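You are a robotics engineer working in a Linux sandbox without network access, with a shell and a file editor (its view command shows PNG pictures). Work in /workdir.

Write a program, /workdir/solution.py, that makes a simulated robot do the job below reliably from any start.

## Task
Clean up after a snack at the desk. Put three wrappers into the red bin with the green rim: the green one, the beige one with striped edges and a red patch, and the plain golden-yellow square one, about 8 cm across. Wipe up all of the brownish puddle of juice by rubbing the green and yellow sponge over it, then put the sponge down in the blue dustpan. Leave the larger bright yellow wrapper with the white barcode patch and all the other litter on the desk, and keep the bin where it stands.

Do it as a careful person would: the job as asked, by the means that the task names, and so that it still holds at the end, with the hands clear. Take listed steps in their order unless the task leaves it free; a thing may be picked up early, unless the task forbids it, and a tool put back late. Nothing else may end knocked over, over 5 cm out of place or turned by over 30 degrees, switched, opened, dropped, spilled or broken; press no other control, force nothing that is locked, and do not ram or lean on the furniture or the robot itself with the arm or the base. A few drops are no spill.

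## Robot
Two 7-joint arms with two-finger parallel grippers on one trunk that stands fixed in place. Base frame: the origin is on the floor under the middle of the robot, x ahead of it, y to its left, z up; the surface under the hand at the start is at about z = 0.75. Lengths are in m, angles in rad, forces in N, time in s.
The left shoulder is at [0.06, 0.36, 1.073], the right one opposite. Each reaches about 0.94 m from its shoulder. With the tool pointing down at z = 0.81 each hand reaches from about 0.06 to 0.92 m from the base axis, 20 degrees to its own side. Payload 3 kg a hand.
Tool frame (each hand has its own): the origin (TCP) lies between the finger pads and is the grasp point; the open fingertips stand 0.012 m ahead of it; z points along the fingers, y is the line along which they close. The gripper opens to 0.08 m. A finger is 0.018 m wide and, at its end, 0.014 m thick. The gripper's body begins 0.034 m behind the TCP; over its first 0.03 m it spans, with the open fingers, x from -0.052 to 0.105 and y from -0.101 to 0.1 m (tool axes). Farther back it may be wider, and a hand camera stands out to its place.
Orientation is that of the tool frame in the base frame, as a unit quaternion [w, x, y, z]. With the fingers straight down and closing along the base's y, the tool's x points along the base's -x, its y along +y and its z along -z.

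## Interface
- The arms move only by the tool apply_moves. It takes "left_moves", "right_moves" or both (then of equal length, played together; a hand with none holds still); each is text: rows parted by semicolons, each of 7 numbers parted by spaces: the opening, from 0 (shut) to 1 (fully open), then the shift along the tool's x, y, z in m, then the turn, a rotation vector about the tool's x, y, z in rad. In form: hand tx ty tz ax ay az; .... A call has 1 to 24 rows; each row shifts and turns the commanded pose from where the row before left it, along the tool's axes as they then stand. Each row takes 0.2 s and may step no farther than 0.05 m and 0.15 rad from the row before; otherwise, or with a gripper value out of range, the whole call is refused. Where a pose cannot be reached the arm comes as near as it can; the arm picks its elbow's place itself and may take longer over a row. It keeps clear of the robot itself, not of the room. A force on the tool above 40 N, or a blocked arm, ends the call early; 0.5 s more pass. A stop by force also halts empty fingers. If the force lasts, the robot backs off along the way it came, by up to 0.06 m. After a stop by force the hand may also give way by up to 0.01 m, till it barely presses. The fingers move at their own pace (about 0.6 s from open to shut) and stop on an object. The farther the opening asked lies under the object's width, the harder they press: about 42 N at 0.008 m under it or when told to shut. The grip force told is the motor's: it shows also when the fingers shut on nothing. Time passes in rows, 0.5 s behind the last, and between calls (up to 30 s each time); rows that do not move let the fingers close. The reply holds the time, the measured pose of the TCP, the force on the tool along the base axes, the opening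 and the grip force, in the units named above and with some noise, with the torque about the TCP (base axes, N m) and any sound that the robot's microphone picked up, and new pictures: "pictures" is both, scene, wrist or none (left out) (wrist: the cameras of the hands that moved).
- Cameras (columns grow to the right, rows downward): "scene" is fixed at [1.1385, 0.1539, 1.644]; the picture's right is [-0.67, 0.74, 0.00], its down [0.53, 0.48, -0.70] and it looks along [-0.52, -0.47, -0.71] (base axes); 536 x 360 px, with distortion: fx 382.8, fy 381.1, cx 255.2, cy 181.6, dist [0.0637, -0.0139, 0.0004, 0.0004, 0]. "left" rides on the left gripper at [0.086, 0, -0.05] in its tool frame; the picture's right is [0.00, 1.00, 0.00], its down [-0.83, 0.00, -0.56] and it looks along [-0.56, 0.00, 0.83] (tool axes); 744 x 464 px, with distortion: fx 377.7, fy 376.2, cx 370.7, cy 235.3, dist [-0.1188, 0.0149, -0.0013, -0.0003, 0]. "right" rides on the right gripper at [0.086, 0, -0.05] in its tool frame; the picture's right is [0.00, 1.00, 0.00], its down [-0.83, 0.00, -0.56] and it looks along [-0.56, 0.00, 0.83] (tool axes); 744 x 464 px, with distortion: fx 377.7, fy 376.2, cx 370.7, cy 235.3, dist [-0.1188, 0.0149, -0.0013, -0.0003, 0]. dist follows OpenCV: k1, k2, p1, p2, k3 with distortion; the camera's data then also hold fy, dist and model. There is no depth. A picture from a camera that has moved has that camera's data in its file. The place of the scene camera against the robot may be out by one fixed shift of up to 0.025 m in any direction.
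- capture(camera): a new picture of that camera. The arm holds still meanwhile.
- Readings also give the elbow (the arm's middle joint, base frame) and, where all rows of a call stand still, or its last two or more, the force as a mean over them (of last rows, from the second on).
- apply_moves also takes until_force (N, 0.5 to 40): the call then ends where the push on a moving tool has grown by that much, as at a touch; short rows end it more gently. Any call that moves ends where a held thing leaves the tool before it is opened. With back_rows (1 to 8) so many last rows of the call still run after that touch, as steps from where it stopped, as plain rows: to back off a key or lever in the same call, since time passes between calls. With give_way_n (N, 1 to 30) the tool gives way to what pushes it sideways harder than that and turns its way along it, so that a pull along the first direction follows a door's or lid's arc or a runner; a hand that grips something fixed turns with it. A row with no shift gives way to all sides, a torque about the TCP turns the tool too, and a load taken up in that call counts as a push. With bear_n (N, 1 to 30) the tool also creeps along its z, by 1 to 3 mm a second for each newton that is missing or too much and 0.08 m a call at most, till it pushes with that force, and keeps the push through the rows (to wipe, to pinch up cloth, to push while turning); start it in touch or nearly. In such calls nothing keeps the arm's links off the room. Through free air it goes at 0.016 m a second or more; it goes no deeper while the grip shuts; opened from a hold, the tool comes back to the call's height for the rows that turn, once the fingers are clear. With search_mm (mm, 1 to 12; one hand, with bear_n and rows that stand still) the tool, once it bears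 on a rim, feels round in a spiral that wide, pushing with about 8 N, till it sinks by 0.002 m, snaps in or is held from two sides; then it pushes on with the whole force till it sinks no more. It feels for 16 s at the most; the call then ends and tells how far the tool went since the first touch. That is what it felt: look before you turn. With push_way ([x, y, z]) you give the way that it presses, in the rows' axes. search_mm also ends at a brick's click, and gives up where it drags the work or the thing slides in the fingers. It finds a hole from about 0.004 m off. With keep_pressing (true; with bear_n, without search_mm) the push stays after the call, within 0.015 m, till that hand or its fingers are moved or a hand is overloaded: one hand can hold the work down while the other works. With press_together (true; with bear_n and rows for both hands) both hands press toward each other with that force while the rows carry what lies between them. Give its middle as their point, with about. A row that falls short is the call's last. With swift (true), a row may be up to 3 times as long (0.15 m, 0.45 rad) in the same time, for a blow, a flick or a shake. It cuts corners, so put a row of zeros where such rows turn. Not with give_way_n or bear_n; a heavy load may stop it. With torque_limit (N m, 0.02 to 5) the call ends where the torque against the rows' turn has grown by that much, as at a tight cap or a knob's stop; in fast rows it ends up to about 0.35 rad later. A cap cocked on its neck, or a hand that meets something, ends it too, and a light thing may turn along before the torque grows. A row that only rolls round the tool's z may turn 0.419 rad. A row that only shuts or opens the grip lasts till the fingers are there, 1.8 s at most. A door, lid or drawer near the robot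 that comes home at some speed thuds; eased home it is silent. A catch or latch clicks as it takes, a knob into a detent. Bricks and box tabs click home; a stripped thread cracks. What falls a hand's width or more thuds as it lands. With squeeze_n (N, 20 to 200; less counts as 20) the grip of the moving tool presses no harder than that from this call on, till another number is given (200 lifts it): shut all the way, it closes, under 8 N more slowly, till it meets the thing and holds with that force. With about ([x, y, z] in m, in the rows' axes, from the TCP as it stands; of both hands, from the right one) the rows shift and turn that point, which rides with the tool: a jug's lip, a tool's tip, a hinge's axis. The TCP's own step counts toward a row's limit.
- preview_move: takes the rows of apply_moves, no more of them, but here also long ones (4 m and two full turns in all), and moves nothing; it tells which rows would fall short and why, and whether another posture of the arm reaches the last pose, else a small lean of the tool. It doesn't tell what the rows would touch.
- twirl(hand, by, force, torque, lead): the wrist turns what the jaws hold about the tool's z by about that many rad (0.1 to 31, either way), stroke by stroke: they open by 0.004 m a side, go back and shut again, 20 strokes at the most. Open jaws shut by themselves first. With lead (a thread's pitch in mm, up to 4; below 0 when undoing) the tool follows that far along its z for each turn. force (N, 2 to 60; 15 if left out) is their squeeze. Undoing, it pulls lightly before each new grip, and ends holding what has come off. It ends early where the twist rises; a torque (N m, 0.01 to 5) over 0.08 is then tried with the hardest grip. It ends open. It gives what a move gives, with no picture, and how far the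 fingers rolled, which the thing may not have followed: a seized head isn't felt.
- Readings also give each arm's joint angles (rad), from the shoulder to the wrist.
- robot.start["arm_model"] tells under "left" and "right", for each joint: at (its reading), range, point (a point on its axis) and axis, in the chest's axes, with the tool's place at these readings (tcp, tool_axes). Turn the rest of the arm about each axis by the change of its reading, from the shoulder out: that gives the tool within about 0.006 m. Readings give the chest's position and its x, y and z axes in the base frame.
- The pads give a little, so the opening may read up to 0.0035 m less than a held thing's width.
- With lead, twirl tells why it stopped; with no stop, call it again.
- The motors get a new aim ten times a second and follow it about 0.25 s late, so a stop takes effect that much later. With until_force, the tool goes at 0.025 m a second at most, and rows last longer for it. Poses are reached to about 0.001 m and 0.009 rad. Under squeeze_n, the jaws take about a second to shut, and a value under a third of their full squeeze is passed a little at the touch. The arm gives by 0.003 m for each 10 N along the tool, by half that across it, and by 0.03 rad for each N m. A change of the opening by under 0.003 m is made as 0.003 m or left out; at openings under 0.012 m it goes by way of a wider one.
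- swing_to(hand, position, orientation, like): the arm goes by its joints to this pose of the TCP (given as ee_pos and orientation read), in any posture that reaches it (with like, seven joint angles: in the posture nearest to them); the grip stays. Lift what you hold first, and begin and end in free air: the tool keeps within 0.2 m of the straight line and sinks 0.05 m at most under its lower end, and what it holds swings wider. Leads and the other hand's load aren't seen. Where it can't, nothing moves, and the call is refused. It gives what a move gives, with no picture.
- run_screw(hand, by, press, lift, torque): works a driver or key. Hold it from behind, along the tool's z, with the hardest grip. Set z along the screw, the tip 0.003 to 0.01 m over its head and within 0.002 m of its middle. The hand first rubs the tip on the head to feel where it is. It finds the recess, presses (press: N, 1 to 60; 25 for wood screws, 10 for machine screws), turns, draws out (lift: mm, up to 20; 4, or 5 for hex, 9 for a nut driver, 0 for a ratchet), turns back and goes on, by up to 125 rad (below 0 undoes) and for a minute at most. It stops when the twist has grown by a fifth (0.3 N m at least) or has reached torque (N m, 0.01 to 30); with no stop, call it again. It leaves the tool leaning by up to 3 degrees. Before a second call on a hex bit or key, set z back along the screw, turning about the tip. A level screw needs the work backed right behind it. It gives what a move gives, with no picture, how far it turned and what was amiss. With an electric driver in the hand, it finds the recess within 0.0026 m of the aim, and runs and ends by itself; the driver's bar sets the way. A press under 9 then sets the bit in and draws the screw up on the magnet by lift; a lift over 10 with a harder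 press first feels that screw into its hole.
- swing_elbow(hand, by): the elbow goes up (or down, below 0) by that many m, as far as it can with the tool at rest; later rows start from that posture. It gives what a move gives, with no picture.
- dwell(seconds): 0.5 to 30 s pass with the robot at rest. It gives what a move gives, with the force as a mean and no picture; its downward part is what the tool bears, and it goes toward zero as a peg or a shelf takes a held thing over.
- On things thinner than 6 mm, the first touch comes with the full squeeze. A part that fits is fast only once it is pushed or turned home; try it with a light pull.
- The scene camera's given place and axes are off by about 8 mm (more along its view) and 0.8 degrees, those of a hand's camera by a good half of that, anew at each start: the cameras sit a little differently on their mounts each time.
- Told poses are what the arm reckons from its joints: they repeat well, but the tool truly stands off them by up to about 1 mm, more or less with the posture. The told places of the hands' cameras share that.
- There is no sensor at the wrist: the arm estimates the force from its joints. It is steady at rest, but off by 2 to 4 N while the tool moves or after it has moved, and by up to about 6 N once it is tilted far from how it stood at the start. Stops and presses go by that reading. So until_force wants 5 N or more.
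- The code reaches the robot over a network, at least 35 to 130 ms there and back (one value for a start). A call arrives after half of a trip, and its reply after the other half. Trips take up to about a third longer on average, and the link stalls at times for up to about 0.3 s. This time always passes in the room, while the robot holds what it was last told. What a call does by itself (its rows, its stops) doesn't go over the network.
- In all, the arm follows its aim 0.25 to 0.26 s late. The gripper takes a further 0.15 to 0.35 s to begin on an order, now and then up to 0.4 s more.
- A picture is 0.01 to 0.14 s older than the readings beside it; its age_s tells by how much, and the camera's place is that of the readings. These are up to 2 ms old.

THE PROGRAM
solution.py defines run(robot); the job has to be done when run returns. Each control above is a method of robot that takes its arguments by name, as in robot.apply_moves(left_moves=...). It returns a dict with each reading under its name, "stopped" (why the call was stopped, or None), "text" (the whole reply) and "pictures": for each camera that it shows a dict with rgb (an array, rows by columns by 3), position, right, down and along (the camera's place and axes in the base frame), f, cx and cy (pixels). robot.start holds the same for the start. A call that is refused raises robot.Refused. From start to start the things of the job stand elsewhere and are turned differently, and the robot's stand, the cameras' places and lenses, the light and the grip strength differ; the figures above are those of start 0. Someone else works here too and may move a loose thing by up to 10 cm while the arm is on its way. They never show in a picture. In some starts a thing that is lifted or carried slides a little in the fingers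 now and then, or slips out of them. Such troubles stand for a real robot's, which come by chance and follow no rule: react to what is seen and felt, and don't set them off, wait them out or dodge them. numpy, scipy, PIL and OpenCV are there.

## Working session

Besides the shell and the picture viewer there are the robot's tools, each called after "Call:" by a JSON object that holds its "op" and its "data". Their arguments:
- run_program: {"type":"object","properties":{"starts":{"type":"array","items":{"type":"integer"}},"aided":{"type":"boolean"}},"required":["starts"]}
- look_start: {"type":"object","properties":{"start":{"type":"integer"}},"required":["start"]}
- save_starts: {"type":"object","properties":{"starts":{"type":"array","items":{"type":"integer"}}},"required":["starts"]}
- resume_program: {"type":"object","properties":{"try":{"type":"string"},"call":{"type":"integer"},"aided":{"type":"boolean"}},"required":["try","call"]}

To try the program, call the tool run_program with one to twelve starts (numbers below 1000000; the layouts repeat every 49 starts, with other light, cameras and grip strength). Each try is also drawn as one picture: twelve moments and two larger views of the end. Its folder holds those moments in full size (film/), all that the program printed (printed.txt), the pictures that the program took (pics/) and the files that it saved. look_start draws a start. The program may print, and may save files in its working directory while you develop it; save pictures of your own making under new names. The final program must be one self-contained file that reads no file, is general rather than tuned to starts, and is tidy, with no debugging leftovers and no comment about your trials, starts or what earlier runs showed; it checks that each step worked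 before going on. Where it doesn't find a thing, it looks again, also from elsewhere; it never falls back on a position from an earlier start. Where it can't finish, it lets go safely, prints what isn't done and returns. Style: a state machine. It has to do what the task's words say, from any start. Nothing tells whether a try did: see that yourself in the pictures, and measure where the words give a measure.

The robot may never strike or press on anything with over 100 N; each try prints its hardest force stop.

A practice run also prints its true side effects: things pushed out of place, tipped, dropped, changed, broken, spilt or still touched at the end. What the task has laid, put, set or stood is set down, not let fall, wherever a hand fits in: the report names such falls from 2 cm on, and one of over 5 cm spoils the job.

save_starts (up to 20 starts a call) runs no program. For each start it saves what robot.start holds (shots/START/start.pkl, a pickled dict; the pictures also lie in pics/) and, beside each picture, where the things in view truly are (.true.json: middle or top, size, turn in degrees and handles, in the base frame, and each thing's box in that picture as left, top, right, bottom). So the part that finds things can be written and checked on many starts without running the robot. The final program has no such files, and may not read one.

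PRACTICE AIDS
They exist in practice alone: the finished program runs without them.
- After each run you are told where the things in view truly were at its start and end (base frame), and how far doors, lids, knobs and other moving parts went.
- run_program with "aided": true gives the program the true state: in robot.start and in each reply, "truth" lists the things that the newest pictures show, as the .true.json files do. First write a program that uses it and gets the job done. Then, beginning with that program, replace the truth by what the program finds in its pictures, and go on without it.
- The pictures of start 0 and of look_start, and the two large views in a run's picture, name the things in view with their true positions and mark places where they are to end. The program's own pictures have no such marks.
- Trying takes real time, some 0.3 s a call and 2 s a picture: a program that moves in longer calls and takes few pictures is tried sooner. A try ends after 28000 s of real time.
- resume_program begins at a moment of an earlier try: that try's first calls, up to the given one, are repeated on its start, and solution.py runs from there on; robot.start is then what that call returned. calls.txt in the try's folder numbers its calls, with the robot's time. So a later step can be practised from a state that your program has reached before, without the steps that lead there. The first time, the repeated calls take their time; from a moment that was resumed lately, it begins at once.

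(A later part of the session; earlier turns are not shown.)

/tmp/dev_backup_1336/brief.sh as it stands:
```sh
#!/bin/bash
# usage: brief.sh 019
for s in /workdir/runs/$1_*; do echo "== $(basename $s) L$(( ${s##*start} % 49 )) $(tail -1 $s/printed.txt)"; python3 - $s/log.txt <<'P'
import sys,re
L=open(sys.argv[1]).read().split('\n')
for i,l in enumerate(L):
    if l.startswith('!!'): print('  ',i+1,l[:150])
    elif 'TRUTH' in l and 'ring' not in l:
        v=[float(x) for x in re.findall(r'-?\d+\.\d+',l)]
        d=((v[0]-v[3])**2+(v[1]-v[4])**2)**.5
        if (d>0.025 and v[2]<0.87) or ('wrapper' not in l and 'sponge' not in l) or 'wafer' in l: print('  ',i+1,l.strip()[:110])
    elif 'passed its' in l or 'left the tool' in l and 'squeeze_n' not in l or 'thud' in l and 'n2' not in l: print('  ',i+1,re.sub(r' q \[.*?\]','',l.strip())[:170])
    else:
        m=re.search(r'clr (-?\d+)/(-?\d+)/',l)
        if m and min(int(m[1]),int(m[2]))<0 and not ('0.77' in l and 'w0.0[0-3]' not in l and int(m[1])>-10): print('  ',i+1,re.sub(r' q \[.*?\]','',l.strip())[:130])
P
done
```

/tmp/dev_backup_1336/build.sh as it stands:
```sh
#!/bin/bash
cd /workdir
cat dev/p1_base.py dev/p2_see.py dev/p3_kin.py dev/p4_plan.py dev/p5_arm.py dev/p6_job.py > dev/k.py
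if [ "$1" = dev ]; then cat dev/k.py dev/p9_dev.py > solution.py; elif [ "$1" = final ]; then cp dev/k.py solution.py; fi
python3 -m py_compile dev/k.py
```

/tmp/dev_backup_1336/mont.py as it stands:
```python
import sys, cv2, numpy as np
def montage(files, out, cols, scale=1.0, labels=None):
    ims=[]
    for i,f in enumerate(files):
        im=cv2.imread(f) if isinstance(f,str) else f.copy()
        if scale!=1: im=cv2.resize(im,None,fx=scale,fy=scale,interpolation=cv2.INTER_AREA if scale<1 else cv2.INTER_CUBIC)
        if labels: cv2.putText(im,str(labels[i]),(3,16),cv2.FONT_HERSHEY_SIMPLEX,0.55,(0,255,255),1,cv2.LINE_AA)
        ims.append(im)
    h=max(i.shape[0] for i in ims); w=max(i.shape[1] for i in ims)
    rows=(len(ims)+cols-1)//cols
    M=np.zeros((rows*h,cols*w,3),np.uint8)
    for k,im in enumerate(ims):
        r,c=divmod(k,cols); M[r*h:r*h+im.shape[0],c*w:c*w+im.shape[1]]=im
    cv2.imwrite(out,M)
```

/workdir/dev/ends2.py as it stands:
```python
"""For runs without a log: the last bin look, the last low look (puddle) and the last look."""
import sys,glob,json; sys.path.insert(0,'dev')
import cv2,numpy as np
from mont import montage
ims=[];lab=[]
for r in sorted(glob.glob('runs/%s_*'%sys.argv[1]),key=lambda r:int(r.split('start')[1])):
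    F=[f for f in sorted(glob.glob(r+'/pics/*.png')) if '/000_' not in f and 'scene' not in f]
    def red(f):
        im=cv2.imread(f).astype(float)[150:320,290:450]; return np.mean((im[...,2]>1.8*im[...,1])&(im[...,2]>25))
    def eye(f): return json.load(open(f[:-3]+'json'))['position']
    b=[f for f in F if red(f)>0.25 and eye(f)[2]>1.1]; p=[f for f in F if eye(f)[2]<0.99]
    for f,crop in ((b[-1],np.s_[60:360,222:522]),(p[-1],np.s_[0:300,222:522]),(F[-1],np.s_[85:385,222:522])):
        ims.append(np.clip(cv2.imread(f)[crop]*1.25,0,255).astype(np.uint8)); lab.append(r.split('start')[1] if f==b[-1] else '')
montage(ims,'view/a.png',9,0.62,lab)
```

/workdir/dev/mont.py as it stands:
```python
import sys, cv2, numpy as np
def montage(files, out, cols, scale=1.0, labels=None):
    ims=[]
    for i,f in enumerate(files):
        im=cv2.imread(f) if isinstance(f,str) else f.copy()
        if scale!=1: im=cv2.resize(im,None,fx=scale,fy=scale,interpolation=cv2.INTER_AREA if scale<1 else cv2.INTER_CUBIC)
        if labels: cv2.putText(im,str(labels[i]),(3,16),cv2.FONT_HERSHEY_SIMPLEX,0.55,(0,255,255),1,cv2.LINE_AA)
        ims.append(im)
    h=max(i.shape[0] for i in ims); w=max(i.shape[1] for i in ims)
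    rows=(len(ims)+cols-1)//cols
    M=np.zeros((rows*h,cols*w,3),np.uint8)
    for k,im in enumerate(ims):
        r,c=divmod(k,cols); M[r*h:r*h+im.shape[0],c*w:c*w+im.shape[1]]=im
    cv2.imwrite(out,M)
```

Call:
{"op": "run_program", "data": {"starts": [4974,4940,4945,4947,4948,4900,4902,4903,4904,4905,4907,4908]}}

```text
start 4974: the program ran to its end; ended at 201 s after 88 calls; force stops 0; side effects: none; picture: runs/038_start4974/film.png
truly, at the start (base frame, m): toffee wrapper middle [0.258, -0.065, 0.757], turned -123.0 degrees; red bin middle [0.68, -0.25, 0.849], turned -90.0 degrees; pea snack wrapper middle [0.588, -0.074, 0.755], turned 75.0 degrees; cake wrapper middle [0.756, -0.052, 0.754], turned 162.0 degrees; sponge middle [0.507, -0.219, 0.766]; desk dustpan middle [0.813, -0.543, 0.778], turned 176.0 degrees; pink star cap middle [0.928, -0.084, 0.994], turned -90.0 degrees; green bin ring middle [0.68, -0.25, 0.938], turned -90.0 degrees; cupcake lid middle [0.927, -0.084, 0.87], turned -90.0 degrees
truly, at the end (base frame, m): red bin middle [0.68, -0.25, 0.849], turned -90.0 degrees; pea snack wrapper middle [0.662, -0.265, 0.758]; cake wrapper middle [0.687, -0.258, 0.761]; sponge middle [0.853, -0.547, 0.769]; desk dustpan middle [0.813, -0.543, 0.778], turned 176.0 degrees; green bin ring middle [0.68, -0.25, 0.938], turned -90.0 degrees
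t=200 calls=88 cpu=28

start 4940: the program ran to its end; ended at 198 s after 88 calls; force stops 0; side effects: none; picture: runs/038_start4940/film.png
truly, at the start (base frame, m): toffee wrapper middle [0.46, 0.013, 0.757], turned -97.0 degrees; red bin middle [0.73, -0.25, 0.849], turned -90.0 degrees; pea snack wrapper middle [0.588, -0.075, 0.755], turned 171.0 degrees; cake wrapper middle [0.731, -0.002, 0.754], turned -142.0 degrees; sponge middle [0.528, -0.22, 0.766]; desk dustpan middle [0.87, -0.527, 0.778], turned -144.0 degrees; green bin ring middle [0.73, -0.25, 0.938], turned -90.0 degrees
truly, at the end (base frame, m): toffee wrapper middle [0.742, -0.204, 0.776]; red bin middle [0.73, -0.25, 0.849], turned -90.0 degrees; pea snack wrapper middle [0.743, -0.226, 0.758]; cake wrapper middle [0.731, -0.258, 0.763]; sponge middle [0.898, -0.482, 0.769], turned 22.0 degrees; desk dustpan middle [0.87, -0.527, 0.778], turned -144.0 degrees
t=198 calls=88 cpu=27

start 4945: the program ran to its end; ended at 194 s after 86 calls; force stops 0; side effects: none; picture: runs/038_start4945/film.png
truly, at the start (base frame, m): toffee wrapper middle [0.405, -0.061, 0.757], turned 19.0 degrees; red bin middle [0.68, -0.25, 0.849], turned -90.0 degrees; pea snack wrapper middle [0.552, -0.064, 0.755], turned 38.0 degrees; cake wrapper middle [0.747, -0.003, 0.754], turned -166.0 degrees; sponge middle [0.501, -0.196, 0.766]; desk dustpan middle [0.719, -0.608, 0.778], turned 178.0 degrees; green bin ring middle [0.68, -0.25, 0.938], turned -90.0 degrees; wafer wrapper middle [0.42, -0.393, 0.756], turned -39.0 degrees
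truly, at the end (base frame, m): toffee wrapper middle [0.687, -0.216, 0.773]; red bin middle [0.68, -0.25, 0.849], turned -90.0 degrees; pea snack wrapper middle [0.67, -0.256, 0.757]; cake wrapper middle [0.682, -0.25, 0.77]; sponge middle [0.769, -0.61, 0.769], turned -5.0 degrees; desk dustpan middle [0.719, -0.608, 0.778], turned 178.0 degrees; green bin ring middle [0.68, -0.25, 0.938], turned -90.0 degrees; wafer wrapper middle [0.42, -0.393, 0.756], turned -39.0 degrees
t=194 calls=86 cpu=27

start 4947: the program ran to its end; ended at 198 s after 86 calls; force stops 0; side effects: none; picture: runs/038_start4947/film.png
truly, at the start (base frame, m): toffee wrapper middle [0.295, -0.141, 0.757], turned -44.0 degrees; red bin middle [0.73, -0.25, 0.849], turned -90.0 degrees; pea snack wrapper middle [0.53, -0.032, 0.755], turned 14.0 degrees; cake wrapper middle [0.659, -0.056, 0.754], turned 104.0 degrees; sponge middle [0.506, -0.186, 0.766]; desk dustpan middle [0.764, -0.508, 0.778], turned 98.0 degrees
truly, at the end (base frame, m): toffee wrapper middle [0.748, -0.213, 0.772]; red bin middle [0.73, -0.25, 0.849], turned -90.0 degrees; pea snack wrapper middle [0.726, -0.271, 0.758]; cake wrapper middle [0.734, -0.251, 0.765]; sponge middle [0.773, -0.56, 0.769], turned -17.0 degrees; desk dustpan middle [0.764, -0.508, 0.778], turned 98.0 degrees
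t=198 calls=86 cpu=26

start 4948: the program ran to its end; ended at 200 s after 85 calls; force stops 0; side effects: none; picture: runs/038_start4948/film.png
truly, at the start (base frame, m): toffee wrapper middle [0.412, -0.103, 0.757], turned 168.0 degrees; red bin middle [0.802, -0.265, 0.849], turned 9.0 degrees; pea snack wrapper middle [0.474, 0.02, 0.755], turned 143.0 degrees; cake wrapper middle [0.829, -0.022, 0.754], turned 72.0 degrees; sponge middle [0.581, -0.168, 0.766]; desk dustpan middle [0.85, -0.528, 0.778], turned -90.0 degrees; wafer wrapper middle [0.52, -0.393, 0.756], turned -39.0 degrees
truly, at the end (base frame, m): toffee wrapper middle [0.807, -0.276, 0.776]; red bin middle [0.802, -0.265, 0.849], turned 9.0 degrees; pea snack wrapper middle [0.83, -0.273, 0.758]; cake wrapper middle [0.772, -0.259, 0.776]; sponge middle [0.842, -0.483, 0.769], turned 87.0 degrees; desk dustpan middle [0.85, -0.528, 0.778], turned -90.0 degrees
t=200 calls=85 cpu=27

start 4900: the program ran to its end; ended at 187 s after 85 calls; force stops 0; side effects: none; picture: runs/038_start4900/film.png
truly, at the start (base frame, m): toffee wrapper middle [0.423, -0.122, 0.757], turned 123.0 degrees; red bin middle [0.771, -0.288, 0.849], turned -87.0 degrees; pea snack wrapper middle [0.553, -0.055, 0.755], turned 21.0 degrees; cake wrapper middle [0.794, -0.048, 0.754], turned 105.0 degrees; sponge middle [0.555, -0.18, 0.766]; desk dustpan middle [0.788, -0.571, 0.778], turned 128.0 degrees; green bin ring middle [0.771, -0.288, 0.938], turned -87.0 degrees
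truly, at the end (base frame, m): toffee wrapper middle [0.77, -0.277, 0.782]; red bin middle [0.771, -0.288, 0.849], turned -87.0 degrees; pea snack wrapper middle [0.789, -0.296, 0.758]; cake wrapper middle [0.766, -0.292, 0.764]; sponge middle [0.813, -0.611, 0.769], turned 133.0 degrees; desk dustpan middle [0.788, -0.571, 0.778], turned 128.0 degrees
t=186 calls=85 cpu=26

start 4902: the program ran to its end; ended at 193 s after 85 calls; force stops 0; side effects: none; picture: runs/038_start4902/film.png
truly, at the start (base frame, m): toffee wrapper middle [0.353, -0.099, 0.757], turned 33.0 degrees; red bin middle [0.771, -0.277, 0.849], turned -1.0 degrees; pea snack wrapper middle [0.664, -0.076, 0.755], turned 14.0 degrees; cake wrapper middle [0.807, -0.039, 0.754], turned 106.0 degrees; sponge middle [0.555, -0.212, 0.766]; desk dustpan middle [0.827, -0.583, 0.778], turned 155.0 degrees
truly, at the end (base frame, m): toffee wrapper middle [0.747, -0.272, 0.777]; red bin middle [0.771, -0.277, 0.849], turned -1.0 degrees; pea snack wrapper middle [0.74, -0.264, 0.76]; cake wrapper middle [0.783, -0.273, 0.763]; sponge middle [0.869, -0.607, 0.769], turned -9.0 degrees; desk dustpan middle [0.827, -0.583, 0.778], turned 155.0 degrees
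t=193 calls=85 cpu=26

start 4903: the program ran to its end; ended at 186 s after 86 calls; force stops 0; side effects: none; picture: runs/038_start4903/film.png
truly, at the start (base frame, m): toffee wrapper middle [0.366, -0.093, 0.757], turned 50.0 degrees; red bin middle [0.736, -0.268, 0.849], turned 90.0 degrees; pea snack wrapper middle [0.532, -0.044, 0.755], turned -80.0 degrees; cake wrapper middle [0.738, -0.004, 0.754], turned 72.0 degrees; sponge middle [0.561, -0.172, 0.766]; desk dustpan middle [0.87, -0.561, 0.778], turned -77.0 degrees; green bin ring middle [0.736, -0.268, 0.938], turned 90.0 degrees
truly, at the end (base frame, m): toffee wrapper middle [0.72, -0.281, 0.779]; red bin middle [0.736, -0.268, 0.849], turned 90.0 degrees; pea snack wrapper middle [0.741, -0.294, 0.758]; cake wrapper middle [0.737, -0.258, 0.763]; sponge middle [0.851, -0.515, 0.769], turned -115.0 degrees; desk dustpan middle [0.87, -0.561, 0.778], turned -77.0 degrees
t=186 calls=86 cpu=26

start 4904: the program ran to its end; ended at 204 s after 87 calls; force stops 0; side effects: none; picture: runs/038_start4904/film.png
truly, at the start (base frame, m): toffee wrapper middle [0.297, -0.1, 0.757], turned 31.0 degrees; red bin middle [0.73, -0.25, 0.849], turned -90.0 degrees; pea snack wrapper middle [0.516, -0.063, 0.755], turned -134.0 degrees; cake wrapper middle [0.703, -0.065, 0.754], turned 170.0 degrees; sponge middle [0.538, -0.186, 0.766]; desk dustpan middle [0.856, -0.527, 0.778], turned 56.0 degrees; green bin ring middle [0.73, -0.25, 0.938], turned -90.0 degrees
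truly, at the end (base frame, m): red bin middle [0.73, -0.25, 0.849], turned -90.0 degrees; pea snack wrapper middle [0.761, -0.266, 0.758]; cake wrapper middle [0.725, -0.246, 0.76]; sponge middle [0.826, -0.571, 0.769]; desk dustpan middle [0.856, -0.527, 0.778], turned 56.0 degrees
t=204 calls=87 cpu=27

start 4905: the program ran to its end; ended at 188 s after 87 calls; force stops 0; side effects: none; picture: runs/038_start4905/film.png
truly, at the start (base frame, m): toffee wrapper middle [0.264, -0.1, 0.757], turned -36.0 degrees; red bin middle [0.652, -0.219, 0.849], turned 0.0 degrees; pea snack wrapper middle [0.55, -0.026, 0.755], turned -138.0 degrees; cake wrapper middle [0.713, 0.003, 0.754], turned -16.0 degrees; sponge middle [0.426, -0.097, 0.766]; desk dustpan middle [0.686, -0.544, 0.778], turned 97.0 degrees; green bin ring middle [0.652, -0.219, 0.938], turned 0.0 degrees
truly, at the end (base frame, m): toffee wrapper middle [0.666, -0.219, 0.775]; red bin middle [0.652, -0.219, 0.849], turned 0.0 degrees; pea snack wrapper middle [0.685, -0.235, 0.758]; cake wrapper middle [0.654, -0.216, 0.763]; sponge middle [0.693, -0.601, 0.769]; desk dustpan middle [0.686, -0.544, 0.778], turned 97.0 degrees; green bin ring middle [0.652, -0.219, 0.938], turned 0.0 degrees
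t=188 calls=87 cpu=26

start 4907: the program ran to its end; ended at 189 s after 87 calls; force stops 0; side effects: none; picture: runs/038_start4907/film.png
truly, at the start (base frame, m): toffee wrapper middle [0.442, -0.029, 0.757], turned -27.0 degrees; red bin middle [0.697, -0.287, 0.849], turned 95.0 degrees; pea snack wrapper middle [0.562, -0.062, 0.755], turned -154.0 degrees; cake wrapper middle [0.768, 0.012, 0.754], turned 41.0 degrees; sponge middle [0.469, -0.199, 0.766]; desk dustpan middle [0.73, -0.617, 0.778], turned -149.0 degrees; green bin ring middle [0.697, -0.287, 0.938], turned 95.0 degrees; wafer wrapper middle [0.42, -0.393, 0.756], turned -39.0 degrees
truly, at the end (base frame, m): toffee wrapper middle [0.691, -0.281, 0.775]; red bin middle [0.697, -0.287, 0.849], turned 95.0 degrees; pea snack wrapper middle [0.683, -0.291, 0.758]; cake wrapper middle [0.701, -0.296, 0.762]; sponge middle [0.771, -0.592, 0.769]; desk dustpan middle [0.73, -0.617, 0.778], turned -149.0 degrees; green bin ring middle [0.697, -0.287, 0.938], turned 95.0 degrees
t=189 calls=87 cpu=26

start 4908: the program ran to its end; ended at 191 s after 89 calls; force stops 0; side effects: none; picture: runs/038_start4908/film.png
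truly, at the start (base frame, m): toffee wrapper middle [0.265, -0.085, 0.757], turned 43.0 degrees; red bin middle [0.68, -0.25, 0.849], turned -90.0 degrees; pea snack wrapper middle [0.472, -0.042, 0.755], turned -116.0 degrees; cake wrapper middle [0.662, -0.021, 0.754], turned -168.0 degrees; sponge middle [0.459, -0.233, 0.766]; desk dustpan middle [0.707, -0.634, 0.778], turned -13.0 degrees; green bin ring middle [0.68, -0.25, 0.938], turned -90.0 degrees; pink star cap middle [0.928, -0.084, 0.994], turned -90.0 degrees
truly, at the end (base frame, m): toffee wrapper middle [0.702, -0.257, 0.776]; red bin middle [0.68, -0.25, 0.849], turned -90.0 degrees; pea snack wrapper middle [0.719, -0.244, 0.758]; cake wrapper middle [0.675, -0.247, 0.76]; sponge middle [0.657, -0.619, 0.769]; desk dustpan middle [0.707, -0.634, 0.778], turned -13.0 degrees; green bin ring middle [0.68, -0.25, 0.938], turned -90.0 degrees
t=191 calls=89 cpu=27
```

```bash
cd /workdir; dev/brief.sh 038; python3 /tmp/hov.py 038; grep -h "DEBUG (" runs/038_*/log.txt | tr '\n' ' '; python3 dev/ends2.py 038; dev/build.sh final; cmp solution.py dev/k.py && echo final
```

```text
== 038_start4900 L0 t=186 calls=85 cpu=26
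== 038_start4902 L2 t=193 calls=85 cpu=26
== 038_start4903 L3 t=186 calls=86 cpu=26
== 038_start4904 L4 t=204 calls=87 cpu=27
== 038_start4905 L5 t=188 calls=87 cpu=26
== 038_start4907 L7 t=189 calls=87 cpu=26
== 038_start4908 L8 t=191 calls=89 cpu=27
== 038_start4940 L40 t=198 calls=88 cpu=27
== 038_start4945 L45 t=194 calls=86 cpu=27
== 038_start4947 L47 t=198 calls=86 cpu=26
== 038_start4948 L48 t=200 calls=85 cpu=27
== 038_start4974 L25 t=200 calls=88 cpu=28
48
runs/038_start4908 beige lean -0.00 v -0.18 h -0.04 part
  DEBUG (0, 0, 1050)   DEBUG (0, 37, 1051)   DEBUG (0, 15, 1065)   DEBUG (0, 0, 1057)   DEBUG (0, 0, 929)   DEBUG (0, 12, 1054)   DEBUG (0, 297, 1022)   DEBUG (0, 424, 1022)   DEBUG (0, 333, 1022)   DEBUG (0, 0, 1051)   DEBUG (0, 6, 1034)   DEBUG (0, 15, 1195)   DEBUG (0, 0, 977)   DEBUG (0, 1, 1018) final
```

View /workdir/view/a.png

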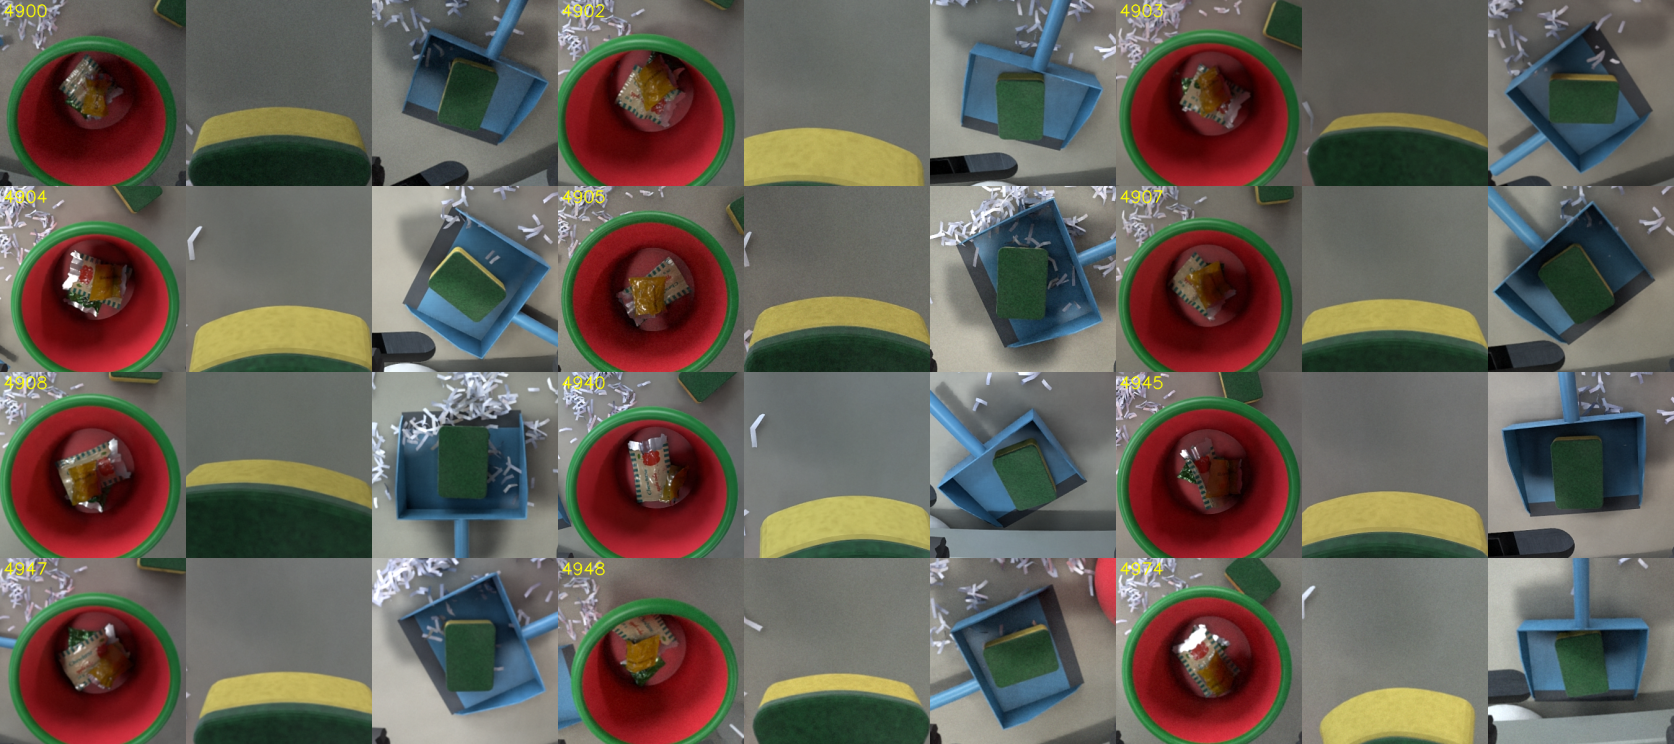

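Call:
{"op": "run_program", "data": {"starts": [98010,147012,196013,245016,294018,343019,392023,441024,490026,539030,588032,637033]}}

```text
start 98010: the program ran to its end; ended at 186 s after 85 calls; force stops 0; side effects: none; picture: runs/039_start98010/film.png
truly, at the start (base frame, m): toffee wrapper middle [0.354, -0.012, 0.757], turned 14.0 degrees; red bin middle [0.785, -0.282, 0.849], turned -84.0 degrees; pea snack wrapper middle [0.551, 0.018, 0.755], turned -66.0 degrees; cake wrapper middle [0.775, -0.038, 0.754], turned 15.0 degrees; sponge middle [0.536, -0.126, 0.766]; desk dustpan middle [0.804, -0.555, 0.778], turned -156.0 degrees; wafer wrapper middle [0.47, -0.393, 0.756], turned -39.0 degrees; green bin ring middle [0.785, -0.282, 0.938], turned -84.0 degrees
truly, at the end (base frame, m): toffee wrapper middle [0.78, -0.279, 0.766]; red bin middle [0.785, -0.282, 0.849], turned -84.0 degrees; pea snack wrapper middle [0.815, -0.302, 0.759]; cake wrapper middle [0.786, -0.291, 0.761]; sponge middle [0.843, -0.534, 0.769], turned -157.0 degrees; desk dustpan middle [0.804, -0.555, 0.778], turned -156.0 degrees

start 147012: the program ran to its end; ended at 179 s after 84 calls; force stops 0; side effects: none; picture: runs/039_start147012/film.png
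truly, at the start (base frame, m): toffee wrapper middle [0.468, -0.013, 0.757], turned 42.0 degrees; red bin middle [0.714, -0.245, 0.849], turned -166.0 degrees; pea snack wrapper middle [0.598, 0.02, 0.755], turned -157.0 degrees; cake wrapper middle [0.808, 0.004, 0.754], turned -159.0 degrees; sponge middle [0.509, -0.142, 0.766]; desk dustpan middle [0.81, -0.576, 0.778], turned -95.0 degrees; green bin ring middle [0.714, -0.245, 0.938], turned -166.0 degrees; wafer wrapper middle [0.47, -0.393, 0.756], turned -39.0 degrees
truly, at the end (base frame, m): toffee wrapper middle [0.718, -0.213, 0.776]; red bin middle [0.714, -0.245, 0.849], turned -166.0 degrees; pea snack wrapper middle [0.722, -0.229, 0.758]; cake wrapper middle [0.717, -0.252, 0.763]; sponge middle [0.811, -0.517, 0.769], turned 177.0 degrees; desk dustpan middle [0.81, -0.576, 0.778], turned -95.0 degrees

start 196013: the program ran to its end; ended at 190 s after 82 calls; force stops 0; side effects: none; picture: runs/039_start196013/film.png
truly, at the start (base frame, m): toffee wrapper middle [0.4, -0.088, 0.757], turned -73.0 degrees; red bin middle [0.78, -0.25, 0.849], turned -90.0 degrees; pea snack wrapper middle [0.584, 0.001, 0.755], turned -126.0 degrees; cake wrapper middle [0.835, -0.05, 0.754], turned -88.0 degrees; sponge middle [0.573, -0.162, 0.766]; desk dustpan middle [0.824, -0.551, 0.778], turned 53.0 degrees
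truly, at the end (base frame, m): red bin middle [0.78, -0.25, 0.849], turned -90.0 degrees; pea snack wrapper middle [0.796, -0.243, 0.758]; cake wrapper middle [0.777, -0.242, 0.762]; sponge middle [0.793, -0.593, 0.769], turned -8.0 degrees; desk dustpan middle [0.824, -0.551, 0.778], turned 53.0 degrees

start 245016: the program ran to its end; ended at 187 s after 86 calls; force stops 0; side effects: none; picture: runs/039_start245016/film.png
truly, at the start (base frame, m): toffee wrapper middle [0.385, -0.086, 0.757], turned 11.0 degrees; red bin middle [0.78, -0.25, 0.849], turned -90.0 degrees; pea snack wrapper middle [0.739, 0.009, 0.755], turned -41.0 degrees; cake wrapper middle [0.866, -0.021, 0.754], turned 102.0 degrees; sponge middle [0.578, -0.171, 0.766]; desk dustpan middle [0.836, -0.535, 0.778], turned 76.0 degrees
truly, at the end (base frame, m): toffee wrapper middle [0.784, -0.255, 0.782]; red bin middle [0.78, -0.25, 0.849], turned -90.0 degrees; pea snack wrapper middle [0.793, -0.252, 0.758]; cake wrapper middle [0.777, -0.265, 0.766]; sponge middle [0.815, -0.59, 0.769], turned 173.0 degrees; desk dustpan middle [0.836, -0.535, 0.778], turned 76.0 degrees

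start 294018: the program ran to its end; ended at 188 s after 86 calls; force stops 0; side effects: none; picture: runs/039_start294018/film.png
truly, at the start (base frame, m): toffee wrapper middle [0.339, -0.018, 0.757], turned -158.0 degrees; red bin middle [0.78, -0.25, 0.849], turned -90.0 degrees; pea snack wrapper middle [0.501, -0.054, 0.755], turned 179.0 degrees; cake wrapper middle [0.724, 0.012, 0.754], turned -116.0 degrees; sponge middle [0.545, -0.152, 0.766]; desk dustpan middle [0.797, -0.543, 0.778], turned -164.0 degrees; green bin ring middle [0.78, -0.25, 0.938], turned -90.0 degrees
truly, at the end (base frame, m): toffee wrapper middle [0.774, -0.285, 0.775]; red bin middle [0.78, -0.25, 0.849], turned -90.0 degrees; pea snack wrapper middle [0.815, -0.254, 0.759]; cake wrapper middle [0.77, -0.266, 0.764]; sponge middle [0.838, -0.526, 0.769], turned 10.0 degrees; desk dustpan middle [0.797, -0.543, 0.778], turned -164.0 degrees

start 343019: the program ran to its end; ended at 195 s after 89 calls; force stops 0; side effects: none; picture: runs/039_start343019/film.png
truly, at the start (base frame, m): toffee wrapper middle [0.402, -0.151, 0.757], turned -122.0 degrees; red bin middle [0.765, -0.281, 0.849], turned -93.0 degrees; pea snack wrapper middle [0.609, -0.016, 0.755], turned -166.0 degrees; cake wrapper middle [0.761, -0.028, 0.754], turned -174.0 degrees; sponge middle [0.567, -0.2, 0.766]; desk dustpan middle [0.902, -0.581, 0.778], turned -33.0 degrees; green bin ring middle [0.765, -0.281, 0.938], turned -93.0 degrees
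truly, at the end (base frame, m): toffee wrapper middle [0.767, -0.278, 0.776]; red bin middle [0.765, -0.281, 0.849], turned -93.0 degrees; pea snack wrapper middle [0.784, -0.278, 0.759]; cake wrapper middle [0.758, -0.278, 0.766]; sponge middle [0.853, -0.558, 0.769], turned 171.0 degrees; desk dustpan middle [0.902, -0.581, 0.778], turned -33.0 degrees

start 392023: the program ran to its end; ended at 189 s after 86 calls; force stops 0; side effects: none; picture: runs/039_start392023/film.png
truly, at the start (base frame, m): toffee wrapper middle [0.326, -0.106, 0.757], turned -87.0 degrees; red bin middle [0.715, -0.248, 0.849], turned 20.0 degrees; pea snack wrapper middle [0.617, -0.008, 0.755], turned -49.0 degrees; cake wrapper middle [0.832, 0.005, 0.754], turned -55.0 degrees; sponge middle [0.442, -0.099, 0.766]; desk dustpan middle [0.784, -0.515, 0.778], turned 10.0 degrees; green bin ring middle [0.715, -0.248, 0.938], turned 20.0 degrees
truly, at the end (base frame, m): toffee wrapper middle [0.724, -0.246, 0.786]; red bin middle [0.715, -0.248, 0.849], turned 20.0 degrees; pea snack wrapper middle [0.713, -0.256, 0.758]; cake wrapper middle [0.723, -0.238, 0.767]; sponge middle [0.731, -0.522, 0.769], turned 1.0 degrees; desk dustpan middle [0.784, -0.515, 0.778], turned 10.0 degrees

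start 441024: the program ran to its end; ended at 201 s after 85 calls; force stops 0; side effects: none; picture: runs/039_start441024/film.png
truly, at the start (base frame, m): toffee wrapper middle [0.359, -0.121, 0.757], turned -32.0 degrees; red bin middle [0.78, -0.25, 0.849], turned -90.0 degrees; pea snack wrapper middle [0.499, 0.024, 0.755], turned -119.0 degrees; cake wrapper middle [0.796, 0.014, 0.754], turned -81.0 degrees; sponge middle [0.519, -0.113, 0.766]; desk dustpan middle [0.852, -0.551, 0.778], turned -86.0 degrees
truly, at the end (base frame, m): toffee wrapper middle [0.777, -0.27, 0.777]; red bin middle [0.78, -0.25, 0.849], turned -90.0 degrees; pea snack wrapper middle [0.774, -0.246, 0.758]; cake wrapper middle [0.776, -0.245, 0.765]; sponge middle [0.836, -0.502, 0.769], turned -79.0 degrees; desk dustpan middle [0.852, -0.551, 0.778], turned -86.0 degrees

start 490026: the program ran to its end; ended at 185 s after 85 calls; force stops 0; side effects: none; picture: runs/039_start490026/film.png
truly, at the start (base frame, m): toffee wrapper middle [0.375, -0.026, 0.757], turned 9.0 degrees; red bin middle [0.757, -0.26, 0.849], turned 89.0 degrees; pea snack wrapper middle [0.52, -0.019, 0.755], turned 75.0 degrees; cake wrapper middle [0.795, -0.026, 0.754], turned -71.0 degrees; sponge middle [0.516, -0.155, 0.766]; desk dustpan middle [0.792, -0.545, 0.778], turned -33.0 degrees; green bin ring middle [0.757, -0.26, 0.938], turned 89.0 degrees; wafer wrapper middle [0.47, -0.393, 0.756], turned -39.0 degrees
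truly, at the end (base frame, m): toffee wrapper middle [0.747, -0.251, 0.78]; red bin middle [0.757, -0.26, 0.849], turned 89.0 degrees; pea snack wrapper middle [0.735, -0.235, 0.76]; cake wrapper middle [0.762, -0.272, 0.764]; sponge middle [0.745, -0.519, 0.769]; desk dustpan middle [0.792, -0.545, 0.778], turned -33.0 degrees

start 539030: the program ran to its end; ended at 190 s after 86 calls; force stops 0; side effects: none; picture: runs/039_start539030/film.png
truly, at the start (base frame, m): toffee wrapper middle [0.325, -0.076, 0.757], turned -56.0 degrees; red bin middle [0.68, -0.25, 0.849], turned -90.0 degrees; pea snack wrapper middle [0.542, -0.077, 0.755], turned -27.0 degrees; cake wrapper middle [0.75, 0.015, 0.754], turned -166.0 degrees; sponge middle [0.46, -0.213, 0.766]; desk dustpan middle [0.741, -0.571, 0.778], turned 17.0 degrees; green bin ring middle [0.68, -0.25, 0.938], turned -90.0 degrees; wafer wrapper middle [0.42, -0.393, 0.756], turned -39.0 degrees
truly, at the end (base frame, m): toffee wrapper middle [0.689, -0.264, 0.779]; red bin middle [0.68, -0.25, 0.849], turned -90.0 degrees; pea snack wrapper middle [0.695, -0.262, 0.758]; cake wrapper middle [0.681, -0.258, 0.764]; sponge middle [0.687, -0.588, 0.769], turned -165.0 degrees; desk dustpan middle [0.741, -0.571, 0.778], turned 17.0 degrees; green bin ring middle [0.68, -0.25, 0.938], turned -90.0 degrees; wafer wrapper middle [0.42, -0.393, 0.756], turned -39.0 degrees

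start 588032: the program ran to its end; ended at 191 s after 84 calls; force stops 0; side effects: none; picture: runs/039_start588032/film.png
truly, at the start (base frame, m): toffee wrapper middle [0.466, 0.026, 0.757], turned 77.0 degrees; red bin middle [0.754, -0.242, 0.849], turned 16.0 degrees; pea snack wrapper middle [0.595, 0.016, 0.755], turned 124.0 degrees; cake wrapper middle [0.742, 0.013, 0.754], turned 37.0 degrees; sponge middle [0.53, -0.19, 0.766]; desk dustpan middle [0.785, -0.606, 0.778], turned 74.0 degrees
truly, at the end (base frame, m): toffee wrapper middle [0.743, -0.238, 0.776]; red bin middle [0.754, -0.242, 0.849], turned 16.0 degrees; pea snack wrapper middle [0.74, -0.233, 0.757]; cake wrapper middle [0.754, -0.247, 0.761]; sponge middle [0.767, -0.659, 0.769]; desk dustpan middle [0.785, -0.606, 0.778], turned 74.0 degrees

start 637033: the program ran to its end; ended at 189 s after 84 calls; force stops 0; side effects: none; picture: runs/039_start637033/film.png
truly, at the start (base frame, m): toffee wrapper middle [0.397, -0.088, 0.757], turned 109.0 degrees; red bin middle [0.755, -0.314, 0.849], turned -17.0 degrees; pea snack wrapper middle [0.584, 0.027, 0.755], turned -73.0 degrees; cake wrapper middle [0.813, -0.089, 0.754], turned 160.0 degrees; sponge middle [0.609, -0.116, 0.766]; desk dustpan middle [0.779, -0.623, 0.778], turned 32.0 degrees; green bin ring middle [0.755, -0.314, 0.938], turned -17.0 degrees; wafer wrapper middle [0.47, -0.393, 0.756], turned -39.0 degrees
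truly, at the end (base frame, m): toffee wrapper middle [0.756, -0.328, 0.777]; red bin middle [0.755, -0.314, 0.849], turned -17.0 degrees; pea snack wrapper middle [0.729, -0.316, 0.758]; cake wrapper middle [0.746, -0.322, 0.762]; sponge middle [0.732, -0.651, 0.769], turned -22.0 degrees; desk dustpan middle [0.779, -0.623, 0.778], turned 32.0 degrees
```

```bash
cd /workdir; cat runs/039_*/printed.txt | head; python3 dev/ends2.py 039; ls runs/039_start196013/film
```

```text
00_0s.png
01_17s.png
02_41s.png
03_52s.png
04_62s.png
05_81s.png
06_94s.png
07_113s.png
08_128s.png
09_147s.png
10_178s.png
11_190s.png
```

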